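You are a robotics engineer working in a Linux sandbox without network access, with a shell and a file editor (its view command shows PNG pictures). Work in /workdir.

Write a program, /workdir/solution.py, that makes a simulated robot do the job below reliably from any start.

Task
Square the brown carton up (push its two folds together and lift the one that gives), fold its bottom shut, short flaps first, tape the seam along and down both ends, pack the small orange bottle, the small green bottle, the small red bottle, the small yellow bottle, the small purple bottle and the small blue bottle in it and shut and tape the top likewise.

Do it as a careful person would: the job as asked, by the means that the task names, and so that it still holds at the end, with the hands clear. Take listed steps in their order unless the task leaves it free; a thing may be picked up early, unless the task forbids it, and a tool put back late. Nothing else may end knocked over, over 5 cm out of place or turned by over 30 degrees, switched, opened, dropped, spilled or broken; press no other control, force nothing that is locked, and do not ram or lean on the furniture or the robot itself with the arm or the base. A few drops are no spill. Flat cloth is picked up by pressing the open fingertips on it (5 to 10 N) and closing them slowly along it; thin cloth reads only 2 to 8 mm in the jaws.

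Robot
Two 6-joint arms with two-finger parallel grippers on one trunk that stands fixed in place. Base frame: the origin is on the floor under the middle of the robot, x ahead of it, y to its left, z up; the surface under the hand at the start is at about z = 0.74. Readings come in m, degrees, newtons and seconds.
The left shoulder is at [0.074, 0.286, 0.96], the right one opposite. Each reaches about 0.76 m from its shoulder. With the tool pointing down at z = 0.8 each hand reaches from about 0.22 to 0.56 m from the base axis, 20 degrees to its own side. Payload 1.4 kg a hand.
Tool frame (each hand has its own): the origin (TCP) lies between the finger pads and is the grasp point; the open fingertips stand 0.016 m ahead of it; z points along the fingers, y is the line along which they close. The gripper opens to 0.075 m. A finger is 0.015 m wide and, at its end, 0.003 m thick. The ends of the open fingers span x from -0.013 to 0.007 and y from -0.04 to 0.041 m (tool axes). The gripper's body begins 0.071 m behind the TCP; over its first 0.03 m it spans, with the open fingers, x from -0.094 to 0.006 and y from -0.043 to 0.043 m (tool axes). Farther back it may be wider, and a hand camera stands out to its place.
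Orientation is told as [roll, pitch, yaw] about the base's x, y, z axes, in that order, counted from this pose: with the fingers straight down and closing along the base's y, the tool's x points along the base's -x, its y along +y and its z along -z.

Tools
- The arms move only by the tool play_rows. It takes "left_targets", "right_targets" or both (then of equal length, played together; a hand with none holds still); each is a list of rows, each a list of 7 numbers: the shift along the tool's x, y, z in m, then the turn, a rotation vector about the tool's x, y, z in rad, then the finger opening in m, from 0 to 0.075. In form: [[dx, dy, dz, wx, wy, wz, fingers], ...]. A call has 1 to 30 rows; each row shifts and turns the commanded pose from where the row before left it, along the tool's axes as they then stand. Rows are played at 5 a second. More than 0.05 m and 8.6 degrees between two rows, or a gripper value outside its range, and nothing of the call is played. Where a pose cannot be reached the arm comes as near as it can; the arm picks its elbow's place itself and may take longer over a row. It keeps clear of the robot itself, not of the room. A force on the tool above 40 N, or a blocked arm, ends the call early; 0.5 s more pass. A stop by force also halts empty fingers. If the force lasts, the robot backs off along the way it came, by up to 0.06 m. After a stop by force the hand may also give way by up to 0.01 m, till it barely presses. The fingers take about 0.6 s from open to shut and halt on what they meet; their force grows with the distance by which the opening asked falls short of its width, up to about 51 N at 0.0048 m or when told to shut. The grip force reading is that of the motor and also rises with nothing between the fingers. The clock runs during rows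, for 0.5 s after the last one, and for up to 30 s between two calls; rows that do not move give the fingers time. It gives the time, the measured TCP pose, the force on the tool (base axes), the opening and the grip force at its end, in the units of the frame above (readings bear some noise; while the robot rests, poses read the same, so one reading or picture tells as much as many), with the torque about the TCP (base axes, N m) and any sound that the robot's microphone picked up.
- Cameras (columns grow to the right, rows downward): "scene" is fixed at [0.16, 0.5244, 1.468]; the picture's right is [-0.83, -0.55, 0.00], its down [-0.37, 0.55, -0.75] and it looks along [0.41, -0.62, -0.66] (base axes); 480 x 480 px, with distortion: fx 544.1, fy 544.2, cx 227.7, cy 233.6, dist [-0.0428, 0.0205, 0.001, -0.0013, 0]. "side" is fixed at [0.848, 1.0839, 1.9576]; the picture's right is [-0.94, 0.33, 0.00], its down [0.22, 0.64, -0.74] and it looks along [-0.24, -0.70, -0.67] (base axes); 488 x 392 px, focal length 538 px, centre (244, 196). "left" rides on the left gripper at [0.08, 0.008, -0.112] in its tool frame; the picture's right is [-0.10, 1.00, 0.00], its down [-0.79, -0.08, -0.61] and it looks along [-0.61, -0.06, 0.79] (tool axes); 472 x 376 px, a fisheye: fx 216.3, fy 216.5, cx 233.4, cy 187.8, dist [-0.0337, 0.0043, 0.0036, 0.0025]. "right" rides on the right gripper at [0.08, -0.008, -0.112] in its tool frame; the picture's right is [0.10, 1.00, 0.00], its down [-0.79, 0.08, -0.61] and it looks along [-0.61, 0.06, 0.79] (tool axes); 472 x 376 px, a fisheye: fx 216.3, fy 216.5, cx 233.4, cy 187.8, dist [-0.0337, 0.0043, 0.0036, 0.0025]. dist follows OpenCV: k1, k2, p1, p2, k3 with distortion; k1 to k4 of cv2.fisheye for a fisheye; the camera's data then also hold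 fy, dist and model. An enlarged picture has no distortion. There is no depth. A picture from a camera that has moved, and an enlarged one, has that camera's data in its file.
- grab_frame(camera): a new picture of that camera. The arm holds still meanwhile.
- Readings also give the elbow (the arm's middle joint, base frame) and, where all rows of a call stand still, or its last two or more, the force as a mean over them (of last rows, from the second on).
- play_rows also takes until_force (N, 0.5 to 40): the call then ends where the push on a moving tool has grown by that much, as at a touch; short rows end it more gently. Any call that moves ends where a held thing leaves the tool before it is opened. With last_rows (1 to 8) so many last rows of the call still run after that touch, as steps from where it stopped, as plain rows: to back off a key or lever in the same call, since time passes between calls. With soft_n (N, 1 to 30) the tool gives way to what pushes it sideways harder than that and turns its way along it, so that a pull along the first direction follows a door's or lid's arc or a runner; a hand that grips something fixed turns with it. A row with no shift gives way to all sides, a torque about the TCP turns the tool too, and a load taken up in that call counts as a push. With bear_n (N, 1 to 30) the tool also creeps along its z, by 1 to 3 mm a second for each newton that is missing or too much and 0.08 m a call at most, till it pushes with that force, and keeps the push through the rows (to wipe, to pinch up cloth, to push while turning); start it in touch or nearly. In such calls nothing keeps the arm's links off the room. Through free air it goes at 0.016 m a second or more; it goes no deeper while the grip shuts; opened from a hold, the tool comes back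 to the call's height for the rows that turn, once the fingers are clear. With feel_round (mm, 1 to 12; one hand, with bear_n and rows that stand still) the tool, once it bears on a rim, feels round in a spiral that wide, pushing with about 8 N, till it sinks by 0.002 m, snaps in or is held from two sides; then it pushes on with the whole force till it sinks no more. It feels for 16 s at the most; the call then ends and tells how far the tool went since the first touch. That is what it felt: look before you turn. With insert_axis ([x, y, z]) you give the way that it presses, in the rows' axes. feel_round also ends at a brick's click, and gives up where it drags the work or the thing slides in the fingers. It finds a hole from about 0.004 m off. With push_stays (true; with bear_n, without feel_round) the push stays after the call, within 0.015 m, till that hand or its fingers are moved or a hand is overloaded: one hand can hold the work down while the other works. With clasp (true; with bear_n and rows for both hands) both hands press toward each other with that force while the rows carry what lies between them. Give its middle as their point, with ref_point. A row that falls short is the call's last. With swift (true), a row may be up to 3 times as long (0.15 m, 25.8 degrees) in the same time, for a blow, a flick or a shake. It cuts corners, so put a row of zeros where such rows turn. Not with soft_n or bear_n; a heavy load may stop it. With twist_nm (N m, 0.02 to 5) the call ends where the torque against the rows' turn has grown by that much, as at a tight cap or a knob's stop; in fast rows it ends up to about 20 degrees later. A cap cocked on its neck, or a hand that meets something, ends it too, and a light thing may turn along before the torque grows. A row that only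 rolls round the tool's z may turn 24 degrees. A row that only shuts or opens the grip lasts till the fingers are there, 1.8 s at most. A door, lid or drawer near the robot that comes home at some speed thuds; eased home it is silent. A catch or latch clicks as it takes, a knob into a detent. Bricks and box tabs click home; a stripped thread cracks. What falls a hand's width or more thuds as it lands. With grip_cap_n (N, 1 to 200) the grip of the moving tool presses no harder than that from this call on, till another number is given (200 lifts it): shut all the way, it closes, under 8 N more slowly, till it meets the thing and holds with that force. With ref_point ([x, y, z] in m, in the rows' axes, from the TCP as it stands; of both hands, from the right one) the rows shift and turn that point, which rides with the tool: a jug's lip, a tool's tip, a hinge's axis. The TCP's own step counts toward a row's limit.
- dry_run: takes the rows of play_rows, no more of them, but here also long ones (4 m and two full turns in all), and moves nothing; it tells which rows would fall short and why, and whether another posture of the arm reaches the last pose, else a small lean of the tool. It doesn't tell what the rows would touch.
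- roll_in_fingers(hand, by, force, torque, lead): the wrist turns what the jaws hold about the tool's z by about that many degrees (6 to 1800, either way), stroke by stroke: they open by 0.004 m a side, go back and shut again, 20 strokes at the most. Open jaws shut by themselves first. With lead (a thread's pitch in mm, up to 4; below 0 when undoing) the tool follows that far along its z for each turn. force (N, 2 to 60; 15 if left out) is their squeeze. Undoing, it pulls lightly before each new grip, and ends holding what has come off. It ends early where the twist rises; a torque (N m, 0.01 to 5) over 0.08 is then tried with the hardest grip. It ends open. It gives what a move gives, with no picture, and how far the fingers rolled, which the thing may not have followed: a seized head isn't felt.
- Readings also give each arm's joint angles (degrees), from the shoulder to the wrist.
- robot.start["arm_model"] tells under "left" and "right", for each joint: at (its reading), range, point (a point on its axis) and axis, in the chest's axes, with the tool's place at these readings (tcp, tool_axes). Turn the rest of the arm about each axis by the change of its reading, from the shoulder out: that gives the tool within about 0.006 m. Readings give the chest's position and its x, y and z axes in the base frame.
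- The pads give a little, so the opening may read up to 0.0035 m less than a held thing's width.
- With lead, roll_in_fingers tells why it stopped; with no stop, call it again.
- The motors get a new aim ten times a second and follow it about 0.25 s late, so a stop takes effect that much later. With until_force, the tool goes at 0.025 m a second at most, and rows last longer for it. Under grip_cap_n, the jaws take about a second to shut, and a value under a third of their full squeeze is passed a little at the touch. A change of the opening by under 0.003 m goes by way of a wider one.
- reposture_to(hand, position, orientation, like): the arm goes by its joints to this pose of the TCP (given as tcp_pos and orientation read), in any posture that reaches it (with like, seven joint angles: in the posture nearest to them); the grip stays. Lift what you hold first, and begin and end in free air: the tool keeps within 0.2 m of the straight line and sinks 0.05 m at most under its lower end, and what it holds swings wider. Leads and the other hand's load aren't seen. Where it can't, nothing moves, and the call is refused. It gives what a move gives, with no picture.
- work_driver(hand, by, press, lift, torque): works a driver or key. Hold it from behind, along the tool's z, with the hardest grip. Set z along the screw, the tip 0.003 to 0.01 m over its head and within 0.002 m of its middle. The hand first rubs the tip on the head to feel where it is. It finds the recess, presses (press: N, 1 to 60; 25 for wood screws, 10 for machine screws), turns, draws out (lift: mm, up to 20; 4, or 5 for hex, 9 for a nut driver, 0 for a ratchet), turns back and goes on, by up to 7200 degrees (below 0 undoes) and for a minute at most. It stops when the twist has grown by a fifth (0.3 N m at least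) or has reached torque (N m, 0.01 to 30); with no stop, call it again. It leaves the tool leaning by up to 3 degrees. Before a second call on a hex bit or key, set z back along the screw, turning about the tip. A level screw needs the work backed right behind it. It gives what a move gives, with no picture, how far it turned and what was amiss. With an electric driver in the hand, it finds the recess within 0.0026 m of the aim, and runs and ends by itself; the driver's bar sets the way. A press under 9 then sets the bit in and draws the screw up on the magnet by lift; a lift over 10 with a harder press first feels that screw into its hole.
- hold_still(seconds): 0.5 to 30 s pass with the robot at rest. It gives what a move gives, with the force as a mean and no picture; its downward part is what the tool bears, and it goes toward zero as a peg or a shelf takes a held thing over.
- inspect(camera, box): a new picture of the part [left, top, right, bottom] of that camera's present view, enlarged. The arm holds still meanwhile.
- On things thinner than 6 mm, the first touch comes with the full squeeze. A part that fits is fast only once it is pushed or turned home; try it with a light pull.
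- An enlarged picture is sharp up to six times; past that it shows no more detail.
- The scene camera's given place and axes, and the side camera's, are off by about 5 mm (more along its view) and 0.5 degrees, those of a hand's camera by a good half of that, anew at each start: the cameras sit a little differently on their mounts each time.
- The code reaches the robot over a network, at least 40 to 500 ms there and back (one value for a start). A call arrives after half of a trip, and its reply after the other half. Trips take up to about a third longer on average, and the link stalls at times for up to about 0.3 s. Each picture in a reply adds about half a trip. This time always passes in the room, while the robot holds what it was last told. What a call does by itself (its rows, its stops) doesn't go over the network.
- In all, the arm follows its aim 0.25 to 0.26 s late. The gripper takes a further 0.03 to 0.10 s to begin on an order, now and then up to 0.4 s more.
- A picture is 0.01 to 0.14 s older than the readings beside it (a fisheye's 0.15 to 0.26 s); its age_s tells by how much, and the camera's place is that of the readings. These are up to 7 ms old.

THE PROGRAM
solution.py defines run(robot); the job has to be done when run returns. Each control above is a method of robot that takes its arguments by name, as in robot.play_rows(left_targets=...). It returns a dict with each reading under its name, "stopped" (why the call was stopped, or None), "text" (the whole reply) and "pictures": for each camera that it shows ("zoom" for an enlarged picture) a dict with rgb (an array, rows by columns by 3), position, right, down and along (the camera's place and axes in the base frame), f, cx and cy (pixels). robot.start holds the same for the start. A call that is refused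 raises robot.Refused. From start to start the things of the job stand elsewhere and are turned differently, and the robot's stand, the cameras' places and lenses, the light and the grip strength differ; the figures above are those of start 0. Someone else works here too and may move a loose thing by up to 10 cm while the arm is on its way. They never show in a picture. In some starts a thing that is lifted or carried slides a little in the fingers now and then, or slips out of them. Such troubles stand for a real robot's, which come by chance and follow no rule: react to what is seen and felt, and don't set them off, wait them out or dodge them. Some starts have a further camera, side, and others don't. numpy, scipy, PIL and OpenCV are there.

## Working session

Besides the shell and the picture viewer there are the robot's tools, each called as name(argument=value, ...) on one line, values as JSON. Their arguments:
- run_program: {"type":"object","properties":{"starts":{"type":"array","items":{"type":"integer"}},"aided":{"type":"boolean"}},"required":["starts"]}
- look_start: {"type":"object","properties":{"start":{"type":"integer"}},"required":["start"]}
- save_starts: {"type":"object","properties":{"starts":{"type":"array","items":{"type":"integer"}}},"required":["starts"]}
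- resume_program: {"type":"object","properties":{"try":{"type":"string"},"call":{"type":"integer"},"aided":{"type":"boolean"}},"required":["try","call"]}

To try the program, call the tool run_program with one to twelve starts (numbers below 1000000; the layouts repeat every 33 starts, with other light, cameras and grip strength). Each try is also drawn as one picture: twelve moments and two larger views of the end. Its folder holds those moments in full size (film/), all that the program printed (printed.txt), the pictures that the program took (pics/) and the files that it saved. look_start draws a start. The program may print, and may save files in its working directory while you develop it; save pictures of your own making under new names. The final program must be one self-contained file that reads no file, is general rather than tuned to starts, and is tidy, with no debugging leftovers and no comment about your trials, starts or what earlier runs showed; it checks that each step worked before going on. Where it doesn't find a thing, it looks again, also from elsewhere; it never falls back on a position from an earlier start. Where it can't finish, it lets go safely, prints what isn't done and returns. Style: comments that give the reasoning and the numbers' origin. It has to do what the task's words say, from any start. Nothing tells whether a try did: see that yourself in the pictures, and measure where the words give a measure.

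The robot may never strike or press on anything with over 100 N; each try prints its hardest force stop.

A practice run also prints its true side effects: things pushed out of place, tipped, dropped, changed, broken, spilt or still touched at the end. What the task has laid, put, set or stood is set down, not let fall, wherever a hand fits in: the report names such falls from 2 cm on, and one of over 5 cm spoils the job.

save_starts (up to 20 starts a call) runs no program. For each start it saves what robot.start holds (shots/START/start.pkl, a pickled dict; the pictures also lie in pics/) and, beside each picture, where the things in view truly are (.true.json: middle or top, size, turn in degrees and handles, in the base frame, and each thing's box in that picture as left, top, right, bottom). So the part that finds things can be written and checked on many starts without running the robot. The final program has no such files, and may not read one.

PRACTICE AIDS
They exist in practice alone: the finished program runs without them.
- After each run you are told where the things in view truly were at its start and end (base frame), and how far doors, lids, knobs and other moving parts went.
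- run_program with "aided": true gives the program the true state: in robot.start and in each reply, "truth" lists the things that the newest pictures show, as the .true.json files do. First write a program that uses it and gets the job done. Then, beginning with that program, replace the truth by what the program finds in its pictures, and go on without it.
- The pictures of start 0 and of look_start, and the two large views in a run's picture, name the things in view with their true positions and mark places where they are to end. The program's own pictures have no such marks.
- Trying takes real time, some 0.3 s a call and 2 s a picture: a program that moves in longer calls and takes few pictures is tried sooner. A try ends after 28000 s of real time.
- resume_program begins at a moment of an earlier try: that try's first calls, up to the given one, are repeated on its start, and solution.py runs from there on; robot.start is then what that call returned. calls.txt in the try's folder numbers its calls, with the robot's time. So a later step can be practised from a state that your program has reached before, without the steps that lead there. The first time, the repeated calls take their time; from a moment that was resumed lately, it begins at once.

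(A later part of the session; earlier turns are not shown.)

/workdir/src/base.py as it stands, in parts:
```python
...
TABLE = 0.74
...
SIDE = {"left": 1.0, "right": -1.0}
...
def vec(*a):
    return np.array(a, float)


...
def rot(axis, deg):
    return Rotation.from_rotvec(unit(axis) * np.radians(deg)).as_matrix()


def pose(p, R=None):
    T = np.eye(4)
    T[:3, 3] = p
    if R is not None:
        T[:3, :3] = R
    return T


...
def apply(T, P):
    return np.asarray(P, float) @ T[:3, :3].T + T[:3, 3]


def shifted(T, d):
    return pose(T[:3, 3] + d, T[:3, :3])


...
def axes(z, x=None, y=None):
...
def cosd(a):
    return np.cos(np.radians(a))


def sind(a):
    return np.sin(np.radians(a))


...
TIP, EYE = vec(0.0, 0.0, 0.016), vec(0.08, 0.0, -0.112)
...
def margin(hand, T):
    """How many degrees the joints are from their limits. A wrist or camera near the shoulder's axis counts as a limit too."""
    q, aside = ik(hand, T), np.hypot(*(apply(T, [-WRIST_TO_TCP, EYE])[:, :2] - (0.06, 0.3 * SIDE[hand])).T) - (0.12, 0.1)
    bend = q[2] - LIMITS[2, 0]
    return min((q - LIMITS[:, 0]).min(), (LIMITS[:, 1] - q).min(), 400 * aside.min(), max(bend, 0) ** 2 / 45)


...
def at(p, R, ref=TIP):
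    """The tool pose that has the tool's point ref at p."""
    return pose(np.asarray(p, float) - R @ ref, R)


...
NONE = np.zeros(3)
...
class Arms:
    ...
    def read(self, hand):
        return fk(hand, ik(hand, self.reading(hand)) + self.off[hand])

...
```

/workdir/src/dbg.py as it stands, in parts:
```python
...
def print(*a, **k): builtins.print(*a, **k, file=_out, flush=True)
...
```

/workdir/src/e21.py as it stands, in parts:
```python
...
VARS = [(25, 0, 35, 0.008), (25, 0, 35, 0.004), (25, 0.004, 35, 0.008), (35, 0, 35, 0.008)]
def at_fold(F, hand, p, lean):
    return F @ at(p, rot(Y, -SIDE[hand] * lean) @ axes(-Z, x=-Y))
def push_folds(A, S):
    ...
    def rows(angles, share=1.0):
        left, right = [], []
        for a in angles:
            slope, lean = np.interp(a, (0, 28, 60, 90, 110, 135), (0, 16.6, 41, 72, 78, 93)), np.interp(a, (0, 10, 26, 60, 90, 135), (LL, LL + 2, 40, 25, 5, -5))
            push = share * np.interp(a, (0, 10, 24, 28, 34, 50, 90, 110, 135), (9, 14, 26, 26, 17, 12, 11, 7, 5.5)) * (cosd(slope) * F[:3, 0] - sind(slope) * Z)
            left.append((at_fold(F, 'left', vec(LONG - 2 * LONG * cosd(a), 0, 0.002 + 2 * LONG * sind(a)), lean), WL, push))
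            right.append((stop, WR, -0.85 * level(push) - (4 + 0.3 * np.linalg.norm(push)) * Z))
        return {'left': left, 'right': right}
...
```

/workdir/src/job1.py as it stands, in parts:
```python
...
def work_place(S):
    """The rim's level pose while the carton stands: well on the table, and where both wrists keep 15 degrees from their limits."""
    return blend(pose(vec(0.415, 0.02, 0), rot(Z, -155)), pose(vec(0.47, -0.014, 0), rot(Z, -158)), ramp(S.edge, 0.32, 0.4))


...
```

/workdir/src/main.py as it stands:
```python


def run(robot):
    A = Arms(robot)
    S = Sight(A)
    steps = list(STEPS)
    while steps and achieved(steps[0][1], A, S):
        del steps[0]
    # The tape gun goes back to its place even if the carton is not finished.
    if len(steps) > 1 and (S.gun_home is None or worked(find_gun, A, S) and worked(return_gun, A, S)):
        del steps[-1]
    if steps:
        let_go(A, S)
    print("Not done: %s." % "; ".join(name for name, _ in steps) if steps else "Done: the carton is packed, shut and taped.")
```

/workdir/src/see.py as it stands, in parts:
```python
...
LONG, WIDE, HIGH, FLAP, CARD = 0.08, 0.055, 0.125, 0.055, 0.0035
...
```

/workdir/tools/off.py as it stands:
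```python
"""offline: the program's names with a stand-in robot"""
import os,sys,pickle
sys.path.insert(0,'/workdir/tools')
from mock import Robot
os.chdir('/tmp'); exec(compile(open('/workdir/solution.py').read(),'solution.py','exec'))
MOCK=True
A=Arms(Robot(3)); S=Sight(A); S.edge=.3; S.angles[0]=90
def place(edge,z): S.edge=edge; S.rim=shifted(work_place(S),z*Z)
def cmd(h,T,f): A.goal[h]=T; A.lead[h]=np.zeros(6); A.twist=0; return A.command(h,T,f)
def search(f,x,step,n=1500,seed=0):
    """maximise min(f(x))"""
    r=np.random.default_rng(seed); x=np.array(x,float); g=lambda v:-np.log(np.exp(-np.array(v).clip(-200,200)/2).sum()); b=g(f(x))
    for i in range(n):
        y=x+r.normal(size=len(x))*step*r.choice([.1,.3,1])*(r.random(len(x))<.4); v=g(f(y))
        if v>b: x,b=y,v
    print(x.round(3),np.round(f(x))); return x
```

```bash
cd /workdir/tools; cat > /tmp/o1.py <<'EOF'
from off import *
import off
def af(F,p,lean,back): return F @ at(p, rot(Y,-lean) @ rot(X, back) @ axes(-Z, x=-Y))
for x,y in ((.40,-.03),(.425,-.05),(.40,.1),(.44,.1),(.48,.07),(.53,.1),(.545,.09)):
  for yaw in (-88,-75):
    F=pose(vec(x,y,TABLE),rot(Z,yaw))@pose(-WIDE*X+.007*X); out=[]
    for a,lean in ((0,25),(26,40),(60,30),(90,20),(112,17),(138,15)):
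        p=vec(LONG-2*LONG*cosd(a),0,.002+2*LONG*sind(a))
        ok=[b for b in range(-10,56,3) if margin('left',af(F,p,lean,b))>10]; out.append((min(ok),max(ok)) if ok else None)
    okr=[b for b in range(-10,56,3) if margin('right',F@at(vec(.19,0,.003),rot(Y,35)@rot(X,b)@axes(-Z,x=-Y)))>10]
    rim=F @ pose(vec(LONG + WIDE, -HIGH / 2, CARD), rot(Y, 90) @ rot(X, 90)) @ pose(-LONG * X)
    M=pose(apply(rim,-.05*Z),axes(Z,y=-rim[:3,1])); S.edge=x-.13; E=shifted(work_place(S)@pose(NONE,rot(Z,180)),.882*Z)
    def L(M,r,o): return M@at((WIDE+CARD+o)*Y+o*Z,rot(Y,r)@rot(X,-54)@axes(-Z,x=Y),TIP-.005*X)
    print(x,y,yaw,out,'R',min(okr),'clasp',[(r,round(min(margin('left',L(M,r,o)) for o in (0,.03))),round(min(margin('left',L(E,r+90,o)) for o in (0,.03)))) for r in (-45,-35,-25,-15)])
EOF
python3 - < /tmp/o1.py
```

```text
0.4 -0.03 -88 [(-10, 53), (-10, 53), (-10, 53), (-4, 53), (8, 53), (23, 53)] R -10 clasp [(-45, 32, 23), (-35, 37, 18), (-25, 43, 12), (-15, 49, 7)]
0.4 -0.03 -75 [(-10, 53), (-10, 53), (-10, 53), (-10, 53), (8, 53), (35, 53)] R -10 clasp [(-45, 33, 23), (-35, 36, 18), (-25, 40, 12), (-15, 45, 7)]
0.425 -0.05 -88 [(-10, 53), (-10, 53), (-10, 53), (5, 53), (20, 53), (35, 53)] R -10 clasp [(-45, 38, 23), (-35, 45, 18), (-25, 51, 12), (-15, 55, 7)]
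0.425 -0.05 -75 [(-10, 53), (-10, 53), (-10, 53), (-1, 53), (23, 53), None] R -7 clasp [(-45, 38, 23), (-35, 44, 18), (-25, 48, 12), (-15, 53, 7)]
0.4 0.1 -88 [(-10, 53), (-10, 53), (-10, 53), (-10, 53), (-10, 53), (-7, 53)] R -10 clasp [(-45, 17, 23), (-35, 23, 18), (-25, 31, 12), (-15, 39, 7)]
0.4 0.1 -75 [(-10, 41), (-10, 38), (-10, 53), (-10, 53), (-10, 53), (-4, 53)] R -10 clasp [(-45, 13, 23), (-35, 18, 18), (-25, 24, 12), (-15, 31, 7)]
0.44 0.1 -88 [(-10, 53), (-10, 53), (-10, 53), (-7, 53), (-1, 53), (2, 53)] R -10 clasp [(-45, 26, 23), (-35, 33, 18), (-25, 40, 12), (-15, 40, 7)]
0.44 0.1 -75 [(-10, 53), (-10, 50), (-10, 53), (-10, 53), (-4, 53), (5, 53)] R -1 clasp [(-45, 22, 23), (-35, 27, 18), (-25, 33, 12), (-15, 40, 7)]
0.48 0.07 -88 [(-10, 53), (-10, 53), (-7, 53), (2, 53), (11, 53), (17, 53)] R -10 clasp [(-45, 37, 23), (-35, 44, 18), (-25, 45, 12), (-15, 42, 7)]
0.48 0.07 -75 [(-10, 53), (-10, 53), (-10, 53), (-1, 53), (11, 53), (23, 53)] R 5 clasp [(-45, 33, 23), (-35, 39, 18), (-25, 45, 12), (-15, 52, 7)]
0.53 0.1 -88 [(-4, 53), (-1, 53), (2, 53), (11, 53), (17, 53), (23, 53)] R 2 clasp [(-45, 42, 23), (-35, 43, 18), (-25, 41, 12), (-15, 39, 0)]
0.53 0.1 -75 [(-10, 53), (-10, 53), (-7, 53), (8, 53), (20, 53), (32, 53)] R 17 clasp [(-45, 41, 23), (-35, 48, 18), (-25, 53, 12), (-15, 48, 0)]
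0.545 0.09 -88 [(-1, 53), (2, 53), (5, 53), (14, 53), (23, 53), (29, 53)] R 5 clasp [(-45, 43, 23), (-35, 44, 18), (-25, 41, 12), (-15, 39, 0)]
0.545 0.09 -75 [(-10, 53), (-10, 53), (-4, 53), (14, 53), (26, 53), (38, 53)] R 20 clasp [(-45, 43, 23), (-35, 53, 18), (-25, 53, 12), (-15, 49, 0)]
```

```bash
cd /workdir; python3 - <<'EOF'
s=open('src/e21.py').read()
s=s.replace("""def at_fold(F, hand, p, lean):
    return F @ at(p, rot(Y, -SIDE[hand] * lean) @ axes(-Z, x=-Y))""","""def at_fold(F, hand, p, lean, back=8):
    return F @ at(p, rot(Y, -SIDE[hand] * lean) @ rot(X, back) @ axes(-Z, x=-Y))""")
s=s.replace("(LL, LL + 2, 40, 25, 5, -5)","(LL, LL + 2, 40, 30, 20, 15)")
s=s.replace("0.002 + 2 * LONG * sind(a)), lean), WL","0.002 + 2 * LONG * sind(a)), lean, np.interp(a, (40, 138), (8, 24))), WL")
open('src/e21.py','w').write(s)
EOF
tools/mk base.py see.py dbg.py job1.py job2.py e21.py; cd tools; python3 mock.py 5 2>&1 | grep "limit\|mock\|CRASH" | cut -c1-200
```

```text
mock 5 ok 102 s 48 calls, cpu 5
```

run_program(starts=[5,38,71,104], aided=true)

```text
start 5: the program ran to its end; ended at 135 s after 68 calls; force stops 0; side effects: none; picture: runs/071_start5/film.png
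truly, at the start (base frame, m): brown carton middle [0.481, 0.116, 0.742], turned -89.0 degrees; small orange bottle middle [0.412, -0.312, 0.793], turned -34.0 degrees; brown carton inside top [0.425, 0.115, 0.798], turned -89.0 degrees; small green bottle middle [0.491, -0.244, 0.793], turned -158.0 degrees; small red bottle middle [0.644, -0.321, 0.793], turned 69.0 degrees; small yellow bottle middle [0.715, -0.163, 0.793], turned 74.0 degrees; small purple bottle middle [0.632, -0.158, 0.793], turned 142.0 degrees; small blue bottle middle [0.678, 0.016, 0.793], turned -94.0 degrees; brown carton front bottom flap middle [0.39, 0.114, 0.742], turned to 0.0 degrees (shut 90.0, open 0.0); brown carton back bottom flap middle [0.393, 0.004, 0.749], turned to 0.0 degrees (shut 90.0, open 0.0); brown carton left bottom flap middle [0.394, 0.139, 0.748], turned to 0.0 degrees (shut 90.0, open 0.0); brown carton left wall middle [0.481, 0.141, 0.748], turned to 2.0 degrees (shut 90.0, open 0.0); brown carton back wall middle [0.483, 0.006, 0.749], turned to 178.0 degrees (shut 90.0, open 0.0); brown carton left top flap middle [0.568, 0.142, 0.748], turned to 0.0 degrees (shut 90.0, open 0.0); brown carton front top flap middle [0.572, 0.117, 0.742], turned to 0.0 degrees (shut 90.0, open 0.0); brown carton back top flap middle [0.574, 0.008, 0.749], turned to 0.0 degrees (shut 90.0, open 0.0)
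truly, at the end (base frame, m): brown carton middle [0.403, 0.062, 0.858], turned -153.0 degrees; small orange bottle middle [0.412, -0.312, 0.793], turned -34.0 degrees; brown carton inside top [0.429, 0.012, 0.915], turned -153.0 degrees; small green bottle middle [0.436, -0.192, 0.761], turned -137.0 degrees; small red bottle middle [0.644, -0.321, 0.793], turned 69.0 degrees; small yellow bottle middle [0.715, -0.163, 0.793], turned 74.0 degrees; small purple bottle middle [0.635, -0.159, 0.793], turned 145.0 degrees; small blue bottle middle [0.678, 0.016, 0.793], turned -94.0 degrees; brown carton back bottom flap middle [0.457, -0.038, 0.949], turned to -0.0 degrees (shut 90.0, open 0.0); brown carton back wall middle [0.457, -0.038, 0.858], turned to 88.7 degrees (shut 90.0, open 0.0); brown carton front bottom flap middle [0.403, 0.062, 0.949], turned to 1.1 degrees (shut 90.0, open 0.0); brown carton right bottom flap middle [0.357, -0.025, 0.945], turned to 0.1 degrees (shut 90.0, open 0.0); brown carton left bottom flap middle [0.503, 0.049, 0.945], turned to 0.0 degrees (shut 90.0, open 0.0); brown carton left wall middle [0.503, 0.049, 0.858], turned to 91.3 degrees (shut 90.0, open 0.0); brown carton front top flap middle [0.403, 0.062, 0.768], turned to 0.2 degrees (shut 90.0, open 0.0); brown carton right wall middle [0.357, -0.025, 0.858], turned to 91.3 degrees (shut 90.0, open 0.0)
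truly, parts that move: brown carton front bottom flap turns from 90 (shut) to 0 (open) degrees: 0 at the start, 0 to 1.1 on the way, 1.1 at the end; brown carton back bottom flap turns from 90 (shut) to 0 (open) degrees: 0 at the start, 0 to 0 on the way, -0 at the end; brown carton left bottom flap turns from 90 (shut) to 0 (open) degrees: 0 at the start, 0 to 0 on the way, 0 at the end; brown carton left wall turns from 90 (shut) to 0 (open) degrees: 2 at the start, 2 to 135 on the way, 91.3 at the end; brown carton back wall turns from 90 (shut) to 0 (open) degrees: 178 at the start, 45 to 178 on the way, 88.7 at the end; brown carton left top flap turns from 90 (shut) to 0 (open) degrees: 0 at the start, 0 to 0 on the way, 0 at the end; brown carton front top flap turns from 90 (shut) to 0 (open) degrees: 0 at the start, 0 to 0.2 on the way, 0.2 at the end; brown carton back top flap turns from 90 (shut) to 0 (open) degrees: 0 at the start, 0 to 0.2 on the way, 0.2 at the end

start 38: the program ran to its end; ended at 59 s after 39 calls; force stops 0; side effects: order carton is still touched; order carton right is still touched; order carton left is still touched; order carton back is still touched; picture: runs/071_start38/film.png
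truly, at the start (base frame, m): brown carton middle [0.481, 0.116, 0.742], turned -89.0 degrees; small orange bottle middle [0.412, -0.312, 0.793], turned -34.0 degrees; brown carton inside top [0.425, 0.115, 0.798], turned -89.0 degrees; small green bottle middle [0.491, -0.244, 0.793], turned -158.0 degrees; small red bottle middle [0.644, -0.321, 0.793], turned 69.0 degrees; small yellow bottle middle [0.715, -0.163, 0.793], turned 74.0 degrees; small purple bottle middle [0.632, -0.158, 0.793], turned 142.0 degrees; small blue bottle middle [0.678, 0.016, 0.793], turned -94.0 degrees; brown carton back bottom flap middle [0.393, 0.004, 0.749], turned to 0.0 degrees (shut 90.0, open 0.0); brown carton front bottom flap middle [0.39, 0.114, 0.742], turned to 0.0 degrees (shut 90.0, open 0.0); brown carton left bottom flap middle [0.394, 0.139, 0.748], turned to 0.0 degrees (shut 90.0, open 0.0); brown carton back wall middle [0.483, 0.006, 0.749], turned to 178.0 degrees (shut 90.0, open 0.0); brown carton left wall middle [0.481, 0.141, 0.748], turned to 2.0 degrees (shut 90.0, open 0.0); brown carton right wall middle [0.484, -0.02, 0.744], turned to 2.0 degrees (shut 90.0, open 0.0); brown carton back top flap middle [0.574, 0.008, 0.749], turned to 0.0 degrees (shut 90.0, open 0.0); brown carton left top flap middle [0.568, 0.142, 0.748], turned to 0.0 degrees (shut 90.0, open 0.0)
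truly, at the end (base frame, m): brown carton middle [0.48, 0.088, 0.809], turned -88.0 degrees; small orange bottle middle [0.412, -0.312, 0.793], turned -34.0 degrees; brown carton inside top [0.425, 0.065, 0.862], turned -88.0 degrees; small green bottle middle [0.491, -0.244, 0.793], turned -158.0 degrees; small red bottle middle [0.644, -0.321, 0.793], turned 69.0 degrees; small yellow bottle middle [0.715, -0.163, 0.793], turned 74.0 degrees; small purple bottle middle [0.632, -0.158, 0.793], turned 142.0 degrees; small blue bottle middle [0.678, 0.016, 0.793], turned -94.0 degrees; brown carton right wall middle [0.485, -0.039, 0.762], turned to 2.0 degrees (shut 90.0, open 0.0); brown carton left wall middle [0.479, 0.109, 0.824], turned to 2.0 degrees (shut 90.0, open 0.0); brown carton back wall middle [0.485, -0.017, 0.777], turned to 178.0 degrees (shut 90.0, open 0.0); brown carton right bottom flap middle [0.399, -0.042, 0.762], turned to -0.0 degrees (shut 90.0, open 0.0); brown carton left bottom flap middle [0.393, 0.106, 0.824], turned to 0.0 degrees (shut 90.0, open 0.0); brown carton left top flap middle [0.566, 0.113, 0.824], turned to 0.0 degrees (shut 90.0, open 0.0); brown carton back bottom flap middle [0.394, -0.021, 0.777], turned to 0.0 degrees (shut 90.0, open 0.0); brown carton front bottom flap middle [0.39, 0.084, 0.81], turned to 0.0 degrees (shut 90.0, open 0.0)
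truly, parts that move: brown carton back bottom flap turns from 90 (shut) to 0 (open) degrees: 0 at the start, 0 to 0 on the way, 0 at the end; brown carton front bottom flap turns from 90 (shut) to 0 (open) degrees: 0 at the start, 0 to 0 on the way, 0 at the end; brown carton left bottom flap turns from 90 (shut) to 0 (open) degrees: 0 at the start, 0 to 0 on the way, 0 at the end; brown carton back wall turns from 90 (shut) to 0 (open) degrees: 178 at the start, 178 to 178 on the way, 178 at the end; brown carton left wall turns from 90 (shut) to 0 (open) degrees: 2 at the start, 2 to 2 on the way, 2 at the end; brown carton right wall turns from 90 (shut) to 0 (open) degrees: 2 at the start, 2 to 2 on the way, 2 at the end; brown carton back top flap turns from 90 (shut) to 0 (open) degrees: 0 at the start, 0 to 0 on the way, 0 at the end; brown carton left top flap turns from 90 (shut) to 0 (open) degrees: 0 at the start, 0 to 0 on the way, 0 at the end

start 71: the program ran to its end; ended at 158 s after 68 calls; force stops 0; side effects: none; picture: runs/071_start71/film.png
truly, at the start (base frame, m): brown carton middle [0.481, 0.116, 0.742], turned -89.0 degrees; small orange bottle middle [0.412, -0.312, 0.793], turned -34.0 degrees; brown carton inside top [0.425, 0.115, 0.798], turned -89.0 degrees; small green bottle middle [0.491, -0.244, 0.793], turned -158.0 degrees; small red bottle middle [0.644, -0.321, 0.793], turned 69.0 degrees; small yellow bottle middle [0.715, -0.163, 0.793], turned 74.0 degrees; small purple bottle middle [0.632, -0.158, 0.793], turned 142.0 degrees; small blue bottle middle [0.678, 0.016, 0.793], turned -94.0 degrees; brown carton back bottom flap middle [0.393, 0.004, 0.749], turned to 0.0 degrees (shut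 90.0, open 0.0); brown carton front bottom flap middle [0.39, 0.114, 0.742], turned to 0.0 degrees (shut 90.0, open 0.0); brown carton left bottom flap middle [0.394, 0.139, 0.748], turned to 0.0 degrees (shut 90.0, open 0.0); brown carton back wall middle [0.483, 0.006, 0.749], turned to 178.0 degrees (shut 90.0, open 0.0); brown carton left wall middle [0.481, 0.141, 0.748], turned to 2.0 degrees (shut 90.0, open 0.0); brown carton right wall middle [0.484, -0.02, 0.744], turned to 2.0 degrees (shut 90.0, open 0.0); brown carton back top flap middle [0.574, 0.008, 0.749], turned to 0.0 degrees (shut 90.0, open 0.0); brown carton left top flap middle [0.568, 0.142, 0.748], turned to 0.0 degrees (shut 90.0, open 0.0)
truly, at the end (base frame, m): brown carton middle [0.404, 0.062, 0.858], turned -153.0 degrees; small orange bottle middle [0.412, -0.312, 0.793], turned -34.0 degrees; brown carton inside top [0.43, 0.012, 0.915], turned -153.0 degrees; small green bottle middle [0.436, -0.192, 0.761], turned -136.0 degrees; small red bottle middle [0.644, -0.321, 0.793], turned 69.0 degrees; small yellow bottle middle [0.715, -0.163, 0.793], turned 74.0 degrees; small purple bottle middle [0.633, -0.158, 0.793], turned 143.0 degrees; small blue bottle middle [0.678, 0.016, 0.793], turned -94.0 degrees; brown carton back bottom flap middle [0.449, -0.042, 0.949], turned to -0.0 degrees (shut 90.0, open 0.0); brown carton back wall middle [0.449, -0.042, 0.858], turned to 94.2 degrees (shut 90.0, open 0.0); brown carton front bottom flap middle [0.404, 0.062, 0.949], turned to 0.9 degrees (shut 90.0, open 0.0); brown carton left bottom flap middle [0.5, 0.047, 0.945], turned to 0.0 degrees (shut 90.0, open 0.0); brown carton left wall middle [0.5, 0.047, 0.858], turned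 to 85.8 degrees (shut 90.0, open 0.0); brown carton right bottom flap middle [0.353, -0.027, 0.945], turned to 0.1 degrees (shut 90.0, open 0.0); brown carton front top flap middle [0.404, 0.062, 0.768], turned to 0.1 degrees (shut 90.0, open 0.0); brown carton right wall middle [0.353, -0.027, 0.858], turned to 85.8 degrees (shut 90.0, open 0.0)
truly, parts that move: brown carton back bottom flap turns from 90 (shut) to 0 (open) degrees: 0 at the start, 0 to 0 on the way, -0 at the end; brown carton front bottom flap turns from 90 (shut) to 0 (open) degrees: 0 at the start, 0 to 0.9 on the way, 0.9 at the end; brown carton left bottom flap turns from 90 (shut) to 0 (open) degrees: 0 at the start, 0 to 0 on the way, 0 at the end; brown carton back wall turns from 90 (shut) to 0 (open) degrees: 178 at the start, 45 to 178 on the way, 94.2 at the end; brown carton left wall turns from 90 (shut) to 0 (open) degrees: 2 at the start, 2 to 135 on the way, 85.8 at the end; brown carton right wall turns from 90 (shut) to 0 (open) degrees: 2 at the start, 2 to 135 on the way, 85.8 at the end; brown carton back top flap turns from 90 (shut) to 0 (open) degrees: 0 at the start, 0 to 0.1 on the way, 0.1 at the end; brown carton left top flap turns from 90 (shut) to 0 (open) degrees: 0 at the start, 0 to 0 on the way, 0 at the end

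start 104: the program ran to its end; ended at 142 s after 67 calls; force stops 0; side effects: none; picture: runs/071_start104/film.png
truly, at the start (base frame, m): brown carton middle [0.481, 0.116, 0.742], turned -89.0 degrees; small orange bottle middle [0.412, -0.312, 0.793], turned -34.0 degrees; brown carton inside top [0.425, 0.115, 0.798], turned -89.0 degrees; small green bottle middle [0.491, -0.244, 0.793], turned -158.0 degrees; small red bottle middle [0.644, -0.321, 0.793], turned 69.0 degrees; small yellow bottle middle [0.715, -0.163, 0.793], turned 74.0 degrees; small purple bottle middle [0.632, -0.158, 0.793], turned 142.0 degrees; small blue bottle middle [0.678, 0.016, 0.793], turned -94.0 degrees; folded blue t-shirt middle [0.495, 0.615, 0.771], turned -179.0 degrees; blue tape gun middle [0.537, 0.359, 0.769], turned 13.0 degrees; folded white t-shirt middle [0.501, 0.61, 0.75], turned 179.0 degrees; brown carton left bottom flap middle [0.394, 0.139, 0.748], turned to 0.0 degrees (shut 90.0, open 0.0); brown carton front bottom flap middle [0.39, 0.114, 0.742], turned to 0.0 degrees (shut 90.0, open 0.0); brown carton left wall middle [0.481, 0.141, 0.748], turned to 2.0 degrees (shut 90.0, open 0.0)
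truly, at the end (base frame, m): brown carton middle [0.4, 0.068, 0.858], turned -153.0 degrees; small orange bottle middle [0.412, -0.312, 0.793], turned -34.0 degrees; brown carton inside top [0.426, 0.018, 0.915], turned -153.0 degrees; small green bottle middle [0.435, -0.191, 0.761], turned -138.0 degrees; small red bottle middle [0.644, -0.321, 0.793], turned 69.0 degrees; small yellow bottle middle [0.715, -0.163, 0.793], turned 74.0 degrees; small purple bottle middle [0.635, -0.159, 0.793], turned 146.0 degrees; small blue bottle middle [0.678, 0.016, 0.793], turned -94.0 degrees; brown carton back bottom flap middle [0.452, -0.033, 0.949], turned to -0.0 degrees (shut 90.0, open 0.0); brown carton back wall middle [0.452, -0.033, 0.858], turned to 90.1 degrees (shut 90.0, open 0.0); brown carton front bottom flap middle [0.4, 0.068, 0.949], turned to 0.3 degrees (shut 90.0, open 0.0); brown carton right bottom flap middle [0.353, -0.02, 0.945], turned to 0.1 degrees (shut 90.0, open 0.0); brown carton left bottom flap middle [0.499, 0.055, 0.945], turned to 0.0 degrees (shut 90.0, open 0.0); brown carton left wall middle [0.499, 0.055, 0.858], turned to 89.9 degrees (shut 90.0, open 0.0); brown carton right wall middle [0.354, -0.02, 0.858], turned to 89.9 degrees (shut 90.0, open 0.0); brown carton front top flap middle [0.4, 0.068, 0.768], turned to 0.2 degrees (shut 90.0, open 0.0)
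truly, parts that move: brown carton left bottom flap turns from 90 (shut) to 0 (open) degrees: 0 at the start, 0 to 0 on the way, 0 at the end; brown carton front bottom flap turns from 90 (shut) to 0 (open) degrees: 0 at the start, 0 to 0.3 on the way, 0.3 at the end; brown carton left wall turns from 90 (shut) to 0 (open) degrees: 2 at the start, 2 to 135 on the way, 89.9 at the end; brown carton right wall turns from 90 (shut) to 0 (open) degrees: 2 at the start, 2 to 135 on the way, 89.9 at the end; brown carton back bottom flap turns from 90 (shut) to 0 (open) degrees: 0 at the start, 0 to 0 on the way, -0 at the end; brown carton back wall turns from 90 (shut) to 0 (open) degrees: 178 at the start, 45 to 178 on the way, 90.1 at the end; brown carton back top flap turns from 90 (shut) to 0 (open) degrees: 0 at the start, 0 to 0.3 on the way, 0.3 at the end; brown carton front top flap turns from 90 (shut) to 0 (open) degrees: 0 at the start, 0 to 0.2 on the way, 0.2 at the end
```

```bash
cd /workdir; cat > tools/p <<'EOF'
#!/bin/bash
# p RUN starts: the squaring part of the logs
r=$1; shift; for s in "$@"; do echo "---- $s"; sed -n '/th=/,$p' /workdir/runs/${r}_start$s/out.txt | grep -v "File \|^    \(push\|go\|A\.\|raise\|return\|\^\|~\)\|stops so far" | sed 's/ W[0-9]*//; s/; [-0-9 ]*) F/) F/g' | cut -c1-170; done
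EOF
chmod +x tools/p; tools/p 071 5 38 71 104
```

```text
---- 5
down th=2.0 #31 | l e(-2 0 4) F(-0.4 1.5 5.7) w0.0 | r e(-7 -4 -5) F(-1.7 -1.2 8.0) w8.0 | C [0.481, 0.116, 0.742] y-89 t0
touch th=2.0 #32 | l e(0 -4 5) F(-0.2 10.4 0.7) w0.0 | r e(-8 -1 -4) F(-2.2 -9.5 9.9) w7.2 | C [0.481, 0.103, 0.742] y-88 t0
a10 th=2.0 #33 | l e(-9 -3 -9) F(-0.3 11.6 -1.3) w0.0 | r e(-8 1 -3) F(-0.6 -13.6 10.7) w6.8 | C [0.475, 0.103, 0.75] y-86 t3
   twist 34 18
a18 th=2.2 #34 | l e(-18 -1 -17) F(0.2 17.6 -0.2) w0.0 | r e(-9 2 -4) F(-1.0 -17.2 12.4) w5.7 | C [0.47, 0.102, 0.758] y-84 t6
   twist 35 19
a24 th=12.6 #35 | l e(-18 1 -24) F(0.4 21.5 1.1) w0.0 | r e(-9 3 -4) F(-1.0 -20.3 12.3) w5.3 | C [0.469, 0.1, 0.759] y-84 t12
   twist 36 19
a28 th=15.0 #36 | l e(-21 4 -29) F(-0.8 21.8 2.1) w0.0 | r e(-9 3 -4) F(-0.6 -19.6 14.9) w5.3 | C [0.468, 0.1, 0.761] y-84 t14
a50 th=48.9 #37 | l e(-14 3 -0) F(-2.5 11.3 8.8) w0.0 | r e(-8 -1 -4) F(-2.0 -8.7 9.3) w6.1 | C [0.472, 0.08, 0.801] y-85 t47
a70 th=77.1 #38 | l e(-8 -10 9) F(-2.3 6.2 11.1) w0.0 | r e(-8 -2 -4) F(-1.2 -5.8 10.4) w6.5 | C [0.475, 0.049, 0.82] y-84 t74
a88 th=100.2 #39 | l e(-2 -18 6) F(-1.2 1.5 9.8) w0.0 | r e(-8 -3 -5) F(-1.8 -3.4 9.7) w7.2 | C [0.478, 0.019, 0.823] y95 t96
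eased th=100.6 #41 | l e(-2 -18 6) F(-1.2 1.6 10.1) w0.0 | r e(0 -0 2) F(-0.9 -3.6 7.6) w7.2 | C [0.478, 0.019, 0.823] y95 t96
right gone th=96.7 #42 | l e(-2 -19 6) F(-0.5 1.0 9.8) w0.0 | r e(-2 -2 -7) F(-1.1 0.3 -0.3) w8.0 | C [0.478, 0.018, 0.823] y95 t97
a112 th=120.4 #43 | l e(0 -15 -0) F(-2.8 0.9 4.1) w0.0 | r e(-2 -3 -7) F(-0.4 -0.4 -0.2) w8.0 | C [0.481, -0.013, 0.813] y95 t120
a138 th=135.0 #44 | l e(2 -17 14) F(-2.7 0.5 6.3) w0.0 | r e(-2 -3 -7) F(-0.5 0.7 -0.7) w8.0 | C [0.484, -0.046, 0.813] y95 t149
held th=135.0 #45 | l e(2 -19 13) F(-1.9 -0.3 6.3) w0.0 | r e(-1 -4 -6) F(-0.8 0.3 -0.3) w8.0 | C [0.484, -0.047, 0.813] y95 t150
back th=93.1 #46 | l e(-8 5 -18) F(1.9 -1.5 -0.3) w0.0 | r e(-1 -4 -6) F(-0.3 0.4 0.0) w8.0 | C [0.476, 0.032, 0.823] y97 t93
off th=91.9 #48 | l e(-4 2 -8) F(-0.5 -0.2 -0.5) w0.0 | r e(-1 -4 -6) F(-1.6 0.5 -0.1) w8.0 | C [0.476, 0.034, 0.824] y97 t92
== 2clasp @49 t=104
  look#54 slr q0.93 K(0.424 -0.037 0.823; 90) 90 0 1 1 -0 0 -0 0 -0 err(4 -8 -1; -7) [ 0.2 -1.2  1.2 -2.5 -1.8  2. ] [-0.8  0.5 -1.3  2.7  1.9  0.6]
clasped #59 | l e(3 -1 4) F(-1.6 4.8 2.1) w74.9 | r e(-1 1 2) F(2.0 -4.3 -2.1) w0.0 | C [0.477, 0.034, 0.823] y-83 t88
rolled #63 | l e(0 -2 7) F(-1.8 4.3 2.7) w74.9 | r e(3 2 9) F(1.4 -4.9 3.6) w0.0 | C [0.403, 0.062, 0.858] y-153 t90
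   refind None 0.87 0.13
  look#68 slr q0.87 K(0.433 0.005 0.920; -154) 91 1 0 0 -1 0 -0 0 0 err(4 -7 -0; -1) [ 0.6 -1.1  1.8 -2.7 -0.5  2.1] [-0.8  0.8 -1.1  2.3  1.5  1. ]
stood th=91.3 #68 | l e(-1 0 -3) F(-0.8 -0.6 -0.5) w74.9 | r e(-3 1 8) F(-3.1 0.1 -0.1) w0.0 | C [0.403, 0.062, 0.858] y-153 t90
---- 38
down th=2.0 #30 | l e(-2 1 4) F(-1.1 1.1 5.9) w0.0 | r e(-7 -5 -5) F(-1.1 -1.3 6.8) w3.7 | C [0.481, 0.116, 0.742] y-89 t0
touch th=2.0 #31 | l e(-1 -6 6) F(0.6 8.8 0.2) w0.0 | r e(-9 -1 -4) F(-2.0 -8.5 8.2) w3.3 | C [0.481, 0.101, 0.742] y-88 t0
a10 th=2.0 #32 | l e(-11 -6 -9) F(-0.8 11.2 -1.7) w0.0 | r e(-9 0 -4) F(-0.9 -10.9 9.7) w2.6 | C [0.475, 0.101, 0.749] y-86 t3
   twist 33 18
a18 th=2.0 #33 | l e(-16 -4 -16) F(-0.1 17.7 0.5) w0.0 | r e(-10 2 -4) F(-1.8 -17.3 12.0) w1.9 | C [0.472, 0.099, 0.759] y-85 t6
   twist 34 19
a24 th=2.0 #34 | l e(-21 -1 -24) F(-0.5 21.8 1.4) w0.0 | r e(-10 3 -4) F(-0.9 -21.2 11.8) w1.5 | C [0.469, 0.098, 0.764] y-84 t7
   twist 35 19
a28 th=2.0 #35 | l e(-23 3 -27) F(-2.8 22.0 1.9) w0.0 | r e(-10 3 -4) F(-1.4 -20.0 12.7) w1.1 | C [0.467, 0.098, 0.769] y-84 t9
a50 th=2.0 #36 | l e(-6 31 -21) F(-0.8 15.9 4.3) w0.0 | r e(-9 -1 -5) F(-1.0 -9.5 9.0) w1.1 | C [0.48, 0.088, 0.808] y-88 t21
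CRASH olution.py", line 2362, in run
    if b >= 50 and skew() < b - 25 and not MOCK: raise Trouble('no')
                                                 ^^^^^^^^^^^^^^^^^^^
<run_path>.Trouble: no

end #36 | l e(-6 31 -21) F(-0.8 15.9 4.3) w0.0 | r e(-9 -1 -5) F(-1.0 -9.5 9.0) w1.1 | C [0.48, 0.088, 0.808] y-88 t21
---- 71
down th=2.0 #30 | l e(-4 -0 5) F(-0.6 1.0 7.1) w3.7 | r e(-6 -4 -4) F(-0.4 -1.1 8.0) w7.8 | C [0.481, 0.116, 0.742] y-89 t0
touch th=2.0 #31 | l e(-2 -1 5) F(-0.1 9.6 1.1) w3.1 | r e(-7 0 -3) F(-1.4 -7.7 8.6) w7.1 | C [0.483, 0.103, 0.742] y-89 t0
a10 th=2.0 #32 | l e(-12 -1 -11) F(-1.0 11.9 -0.7) w3.1 | r e(-7 1 -3) F(-0.7 -12.5 10.0) w6.8 | C [0.475, 0.103, 0.75] y-86 t3
   twist 33 17
a18 th=2.0 #33 | l e(-17 1 -20) F(0.0 17.8 0.4) w2.4 | r e(-8 3 -4) F(1.0 -15.9 11.2) w5.8 | C [0.471, 0.102, 0.758] y-85 t5
   twist 34 19
a24 th=12.2 #34 | l e(-20 3 -25) F(1.3 22.9 2.7) w2.0 | r e(-8 4 -4) F(-0.3 -20.4 11.4) w5.4 | C [0.469, 0.1, 0.759] y-85 t12
   twist 35 19
a28 th=14.6 #35 | l e(-22 6 -30) F(-1.1 22.2 2.8) w2.0 | r e(-8 4 -4) F(-0.5 -19.3 13.6) w5.4 | C [0.468, 0.1, 0.762] y-84 t14
a50 th=50.6 #36 | l e(-15 2 1) F(-2.0 11.4 7.6) w3.4 | r e(-7 -0 -4) F(-1.4 -8.6 9.2) w6.1 | C [0.472, 0.078, 0.802] y-85 t49
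a70 th=78.6 #37 | l e(-10 -10 8) F(-1.6 5.1 9.6) w3.7 | r e(-7 -1 -4) F(0.1 -6.9 9.4) w6.8 | C [0.475, 0.047, 0.82] y-85 t75
a88 th=100.6 #38 | l e(-5 -16 3) F(-1.2 2.2 11.2) w4.1 | r e(-7 -2 -4) F(0.2 -3.4 9.9) w7.1 | C [0.477, 0.018, 0.823] y95 t97
eased th=101.0 #40 | l e(-5 -16 3) F(-0.4 1.6 10.6) w4.1 | r e(0 -0 2) F(0.5 -3.3 7.0) w7.5 | C [0.477, 0.018, 0.823] y95 t97
right gone th=97.1 #41 | l e(-5 -17 3) F(-0.7 1.2 9.7) w4.1 | r e(-4 -1 -10) F(-2.2 0.5 -0.2) w8.2 | C [0.477, 0.018, 0.823] y95 t97
a112 th=119.4 #42 | l e(-1 -9 -2) F(-0.6 -0.1 5.2) w4.1 | r e(-3 -1 -7) F(-1.6 -0.2 -0.5) w8.2 | C [0.48, -0.012, 0.814] y95 t119
a138 th=135.0 #43 | l e(7 -10 12) F(-2.0 0.8 5.9) w4.1 | r e(-3 -1 -7) F(-0.6 0.2 -0.5) w8.2 | C [0.483, -0.044, 0.812] y95 t148
held th=135.0 #44 | l e(7 -11 12) F(-1.5 0.2 6.1) w4.1 | r e(-1 -2 -6) F(-1.2 0.4 -0.4) w8.2 | C [0.483, -0.045, 0.812] y95 t149
back th=103.8 #45 | l e(2 -5 2) F(2.0 -1.1 2.7) w4.1 | r e(-1 -2 -5) F(-0.9 0.4 -0.2) w8.2 | C [0.472, 0.036, 0.822] y101 t104
off th=92.0 #47 | l e(-4 3 -10) F(-0.1 -0.2 -0.9) w3.7 | r e(-1 -2 -5) F(-1.1 -0.4 0.1) w8.2 | C [0.469, 0.052, 0.824] y101 t92
== 2clasp @48 t=119
  look#53 slr q0.92 K(0.424 -0.023 0.823; 93) 90 0 1 1 -1 0 -0 0 -0 err(6 -8 -1; -8) [ 0.4 -1.2  1.1 -2.9 -1.9  2.8] [-1.1  0.8 -1.6  2.5  1.7  0.5]
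clasped #59 | l e(2 -2 5) F(-3.1 5.9 3.0) w75.1 | r e(-0 0 -1) F(2.5 -3.7 -0.9) w0.0 | C [0.47, 0.053, 0.823] y-78 t90
rolled #63 | l e(-0 -2 8) F(-1.9 5.4 4.2) w74.8 | r e(3 1 12) F(1.1 -4.9 3.2) w0.0 | C [0.404, 0.062, 0.858] y-153 t90
   refind None 0.83 0.24
  look#68 slr q0.83 K(0.430 -0.001 0.920; -156) 87 0 -0 1 -1 0 -0 0 -0 err(5 -10 -0; -3) [ 1.1 -1.   1.7 -3.4 -0.7  2.9] [-1.3  0.7 -1.3  2.2  1.6  1.4]
stood th=85.8 #68 | l e(0 -1 1) F(-0.8 -0.1 -0.5) w75.1 | r e(-0 2 8) F(-2.1 0.2 0.2) w0.0 | C [0.404, 0.062, 0.858] y-153 t90
---- 104
down th=2.0 #30 | l e(-4 -0 1) F(-0.8 0.9 4.8) w0.0 | r e(-5 -4 -4) F(-0.8 -0.7 7.5) w8.0 | C [0.481, 0.116, 0.742] y-89 t0
touch th=2.0 #31 | l e(-5 -5 2) F(0.9 9.1 0.9) w0.0 | r e(-6 -0 -3) F(0.3 -8.1 8.1) w7.2 | C [0.48, 0.103, 0.742] y-88 t0
a10 th=2.0 #32 | l e(-11 -4 -11) F(0.1 11.1 -0.7) w0.0 | r e(-7 1 -3) F(-0.7 -12.1 10.0) w6.8 | C [0.478, 0.103, 0.751] y-87 t3
a18 th=10.1 #33 | l e(-19 -4 -16) F(-1.8 18.1 1.1) w0.0 | r e(-7 2 -3) F(0.3 -16.7 10.9) w6.1 | C [0.472, 0.101, 0.757] y-85 t10
   twist 34 19
a24 th=15.0 #34 | l e(-21 -1 -22) F(-1.5 23.0 1.6) w0.0 | r e(-8 4 -4) F(0.7 -20.3 11.4) w5.3 | C [0.471, 0.1, 0.761] y-85 t14
   twist 35 19
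a28 th=20.5 #35 | l e(-22 -1 -18) F(-2.2 23.5 4.6) w0.0 | r e(-7 4 -4) F(0.4 -20.1 13.9) w5.3 | C [0.471, 0.098, 0.768] y-84 t19
a50 th=49.6 #36 | l e(-16 0 -1) F(-2.5 11.7 9.0) w0.0 | r e(-7 -1 -4) F(-0.6 -8.6 9.0) w6.1 | C [0.473, 0.079, 0.801] y-85 t48
a70 th=77.8 #37 | l e(-11 -13 7) F(-1.3 6.4 11.4) w0.0 | r e(-6 -1 -4) F(-0.2 -6.7 10.0) w6.5 | C [0.476, 0.048, 0.82] y-85 t75
a88 th=99.8 #38 | l e(-6 -18 2) F(-1.5 3.0 10.4) w0.0 | r e(-6 -2 -4) F(-0.1 -3.5 10.3) w7.2 | C [0.479, 0.019, 0.823] y95 t96
eased th=100.5 #40 | l e(-6 -20 2) F(-2.3 1.2 10.4) w0.0 | r e(1 -0 2) F(0.9 -2.4 6.1) w7.6 | C [0.479, 0.019, 0.823] y95 t96
right gone th=96.7 #41 | l e(-6 -21 3) F(-1.9 1.4 9.7) w0.0 | r e(-1 -1 -1) F(-2.7 0.1 -0.5) w8.0 | C [0.479, 0.018, 0.823] y95 t97
a112 th=118.8 #42 | l e(-3 -13 -2) F(-1.5 0.4 5.7) w0.0 | r e(-1 -1 -1) F(-2.1 1.1 0.2) w8.0 | C [0.482, -0.011, 0.814] y95 t119
a138 th=135.0 #43 | l e(-0 -16 10) F(-1.9 -0.1 6.1) w0.0 | r e(-1 -1 -1) F(-2.1 1.3 -1.0) w8.0 | C [0.485, -0.045, 0.812] y95 t148
held th=135.0 #44 | l e(-0 -18 10) F(-1.7 -0.5 6.1) w0.0 | r e(0 -2 0) F(-1.9 0.5 -0.4) w8.0 | C [0.485, -0.046, 0.813] y95 t149
back th=92.4 #45 | l e(-6 5 -19) F(2.2 -1.9 0.2) w0.0 | r e(1 -2 0) F(-0.5 -0.6 0.0) w8.0 | C [0.478, 0.032, 0.824] y96 t92
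off th=92.0 #47 | l e(-4 0 -9) F(-0.3 0.2 -1.0) w0.0 | r e(1 -2 0) F(-2.8 0.2 0.5) w8.0 | C [0.478, 0.032, 0.824] y97 t92
== 2clasp @48 t=108
  look#53 slr q0.89 K(0.427 -0.039 0.823; 85) 90 0 1 0 -0 0 -0 0 -0 err(6 -9 -1; -12) [ 0.4 -0.5  0.6 -2.9 -2.1  2.8] [-1.2  0.9 -1.7  2.1  1.6  0.5]
clasped #58 | l e(-1 -2 3) F(-1.7 4.3 2.4) w74.9 | r e(-2 1 1) F(1.7 -4.1 -1.6) w0.0 | C [0.479, 0.034, 0.823] y-84 t90
rolled #62 | l e(1 -1 9) F(-1.8 4.4 4.3) w74.9 | r e(3 3 11) F(0.4 -5.3 3.2) w0.0 | C [0.4, 0.068, 0.858] y-153 t90
   refind None 0.82 0.18
  look#67 slr q0.82 K(0.431 0.008 0.920; -154) 90 0 1 0 -1 0 -0 0 -0 err(7 -9 -0; -1) [ 1.  -0.4  1.  -3.1 -0.7  2.7] [-1.2  0.8 -1.4  1.9  1.5  1.5]
stood th=89.9 #67 | l e(-0 0 -2) F(0.1 -0.1 -0.6) w74.9 | r e(-2 1 8) F(-1.9 0.9 0.1) w0.0 | C [0.4, 0.068, 0.858] y-153 t90
```

```bash
cd /workdir; grep -n "pinch\|held=\|lift=\|lies_flat\|FLAT\|flat(S)\|LONG_CREASE\|crease(\|S\.moved" src/job2.py src/see.py src/main.py src/devrun.py tools/mock.py | cut -c1-220; grep -n "DBG" src/job1.py | cut -c1-140; cat tools/mock.py; cat tools/final
```

```text
src/job2.py:103:        moment = (SHORT_CREASE if self.flap < RIGHT else LONG_CREASE) * np.clip(0.3 + (angle - self.rest) / (20 + self.rest / 2), 0, 1)
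src/job2.py:179:    pinch(A, S, hand, lambda: grip(S.angles[flap]), 0.04)
src/job2.py:201:        pinch(A, S, "left", lambda: S.rim @ at(flap_point(FAR, S.angles[FAR], 0.008, 0.02, -CARD / 2), far.lean(0)), 0.06)
src/job2.py:644:    doubt = (2, 0, 0, 18, 0) if lies_flat(S) else np.r_[8, 6 + sprung[1:5].clip(0, 40) / 4]
src/see.py:6:SHORT_CREASE, LONG_CREASE = 0.19, 0.27
src/see.py:261:FLAT = pose(vec(WIDE, -HIGH / 2, 0.0055), rot(X, 90))
src/see.py:355:    def look(self, *names, shift=1.5, turn=6.0, angles=(4, 4, 4, 4, 4), lift=0.0, held=False):
src/devrun.py:18:        pinch_raised(A, S); T = A.goal['right']; U = shifted(turned(T, S.rim[:3, 3], Z, 25 * (-1) ** STARTNO), vec(-0.01, 0.03, 0)); A.move('right', U, speed=0.05); S.rim = U @ inv(T) @ S.rim
124:    spotted(S, "right" if cam.get("model") == "fisheye" else "scene", cam, seen)  # DBG
174:    print("   gun", (S.gun[:3, 3] - TRUTH["blue tape gun"]["centre"]).round(3), round(yaw_of(S.gun) - TRUTH["blue tape gun"]["yaw"])) if
222:            state(A, "dragged")  # DBG
254:        state(A, "gripped " + colour, ["right"])  # DBG
293:    state(A, "down", ["right"])  # DBG
345:    print("   spot", origin.round(3), best[:3, 3].round(3), round(merit(best), 3), ik("right", best @ holds[0]).round())  # DBG
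383:    print("   raise", colour, best, round(merit(best), 3), ik("right", guess @ body_grip(*best)).round())  # DBG
425:        state(A, "arc")  # DBG
439:        state(A, "planted")  # DBG
443:        state(A, "in")  # DBG
495:                state(A, "pinched", [hand])  # DBG
527:        state(A, "stood", ["right"])  # DBG
549:        state(A, "drawn")  # DBG
563:    state(A, "straight", ["right"])  # DBG
576:        mark(A, "1raised")  # DBG
587:    state(A, "square", [])  # DBG
"""kinematic stand-in for smoke tests: mock.py start [start...]"""
import sys,pickle,runpy,json,glob,io,contextlib,time
from an import *
class Robot:
    class Refused(Exception): pass
    def __init__(s,n):
        s.start=pickle.load(open('/workdir/shots/%d/start.pkl'%(n%33),'rb')); s.T={h:rd(s.start,h) for h in HANDS}; s.w={h:.075 for h in HANDS}; s.t=0; s.n=0; s.S=None; s.m={}; s.stage=''
    def reply(s):
        s.n+=1; r=dict(time_s=s.t,stopped=None,text='',pictures=s.start['pictures'])
        for h in HANDS:
            r.update({h+'_tcp_pos':s.T[h][:3,3],h+'_orientation':Rotation.from_matrix(s.T[h][:3,:3]@DOWN).as_euler('xyz',degrees=True),h+'_ft_force':[0,0,0],h+'_moment':[0,0,0],h+'_grip_width':s.w[h],h+'_grip_force':0,h+'_joint angles':np.insert(ik(h,s.T[h]),2,0)})
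        return r
    def play_rows(s,**k):
        hs=[h for h in HANDS if h+'_targets' in k]; n=len(k[hs[0]+'_targets']); assert 1<=n<=30; worst=np.ones(3)
        th=[] if s.S is None or s.S.rim is None else s.S.things()[:-12]
        for i in range(n):
            for h in hs:
                r=np.array(k[h+'_targets'][i]); assert np.linalg.norm(r[:3])<=.05 and np.degrees(np.linalg.norm(r[3:6]))<=8.6 and 0<=r[6]<=.075,r
                s.T[h]=s.T[h]@pose(r[:3],Rotation.from_rotvec(r[3:6]).as_matrix()); s.w[h]=r[6]
            if i%2 and i<n-1: continue
            B=[body(h,s.T[h],s.w[h]) for h in HANDS]; s.m[s.stage]=np.minimum(s.m.get(s.stage,99),[margin(h,s.T[h]) if n<14 else 99 for h in HANDS])
            worst=np.minimum(worst,(apart(*B),min(room(b,FIXED[1:]) for b in B),min(room(B[HANDS.index(h)],th) if not len(s.S.arms.held[h]) and n>1 else 1 for h in hs) if th else 1))
        if (worst<(.008,.015,-.004)).any(): print('   call %d after %s: arms, plate, things'%(s.S.arms.robot.n+1 if s.S else 0,vars(s).get('tag')),(worst*1000).round())
        s.t+=n*.2+.8; return s.reply()
    def __getattr__(s,name):
        def f(**k):
            r=s.reply(); r['pictures']=dict(r['pictures'],zoom=r['pictures']['scene']); return r
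        return f
if __name__=='__main__':
    for n in map(int,sys.argv[1:]):
        g={}; exec(compile(open('/workdir/solution.py').read(),'solution.py','exec'),g); g['STARTNO']=n; g['VAR']=n//33%4; g['state']=lambda A,tag='',*a,**k:setattr(r,'tag',tag); g['MOCK']=True; Ar=g['Arms']; Ar.read=(lambda f: lambda s,h: s.goal[h] if h in s.goal else f(s,h))(Ar.read)
        os.chdir('/tmp'); r=Robot(n); T=things(n); t0=time.time()
        g['check']=g['report']=g['spotted']=lambda *a:None
        def spot(S,name):
            r.S=S
            if not S.bottles and not S.packed: S.bottles={c:vec(*T['small %s bottle'%c]['centre'][:2],.8395) if 'small %s bottle'%c in T else vec(.45,-.45,.8395) for c in g['HUES']}
            return dict(S.bottles)
        def gun(cam):
            if r.S is not None: return r.S.gun
            t=T.get('blue tape gun',dict(centre=[0.537,0.359,0.769],yaw=13)); return pose(t['centre'],rot(Z,t['yaw']))
        g['overlook']=(lambda f: lambda A,S,h,*y:(f(A,S,h,*y),setattr(S,'gun',S.gun if S.gun is not None else gun(0))))(g['overlook']); g['spot_bottles']=spot; g['gun_in']=gun; g['mark']=lambda A,name:(setattr(r,'tag',name),setattr(r,'stage',name))
        pr=g['print']; g['print']=lambda *a:pr(*a,*([r.stage,r.tag] if a[0].strip() in ('parted','twist','limit','tight travel') else [])) if a[0].strip() not in ('packed','gun','spot')  else 0
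        if os.environ.get('SKIP'):
            def jump(A,S): g['make_room'](A,S); S.rim,S.angles=shifted(g['work_place'](S),.92*Z),np.r_[90.,np.zeros(8)]; g['rest'](A,*HANDS)
            g['STEPS'][1]=('',jump)
        g['run'](r); print(' '.join('%s(%d %d)'%(k[:5],*v) for k,v in r.m.items())); print('mock',n,'ok %.0f s %d calls, cpu %.0f'%(r.t,r.n,time.time()-t0))
#!/usr/bin/env python3
"""builds the finished solution.py"""
import re,subprocess
t=''.join(open('/workdir/src/'+f).read() for f in ('head.py','base.py','see.py','job1.py','job2.py','main.py'))
t=''.join(l for l in t.splitlines(True) if '# DBG' not in l)
for a in (' or MOCK','MOCK or ',' and not MOCK',' if not MOCK else S.edge'): t=t.replace(a,'')
t=re.sub(r'\n{4,}','\n\n\n',t); t=re.sub(r'([^\n])\n\ndef ',r'\1\n\n\ndef ',t)
assert not re.search('MOCK|TRUTH|DBG|robot\.n\b',t)
open('/workdir/solution.py','w').write(t); compile(t,'s','exec'); print(t.count('\n'),'lines',max(map(len,t.split('\n'))))
subprocess.run('python3 -m pyflakes /workdir/solution.py',shell=True)
```

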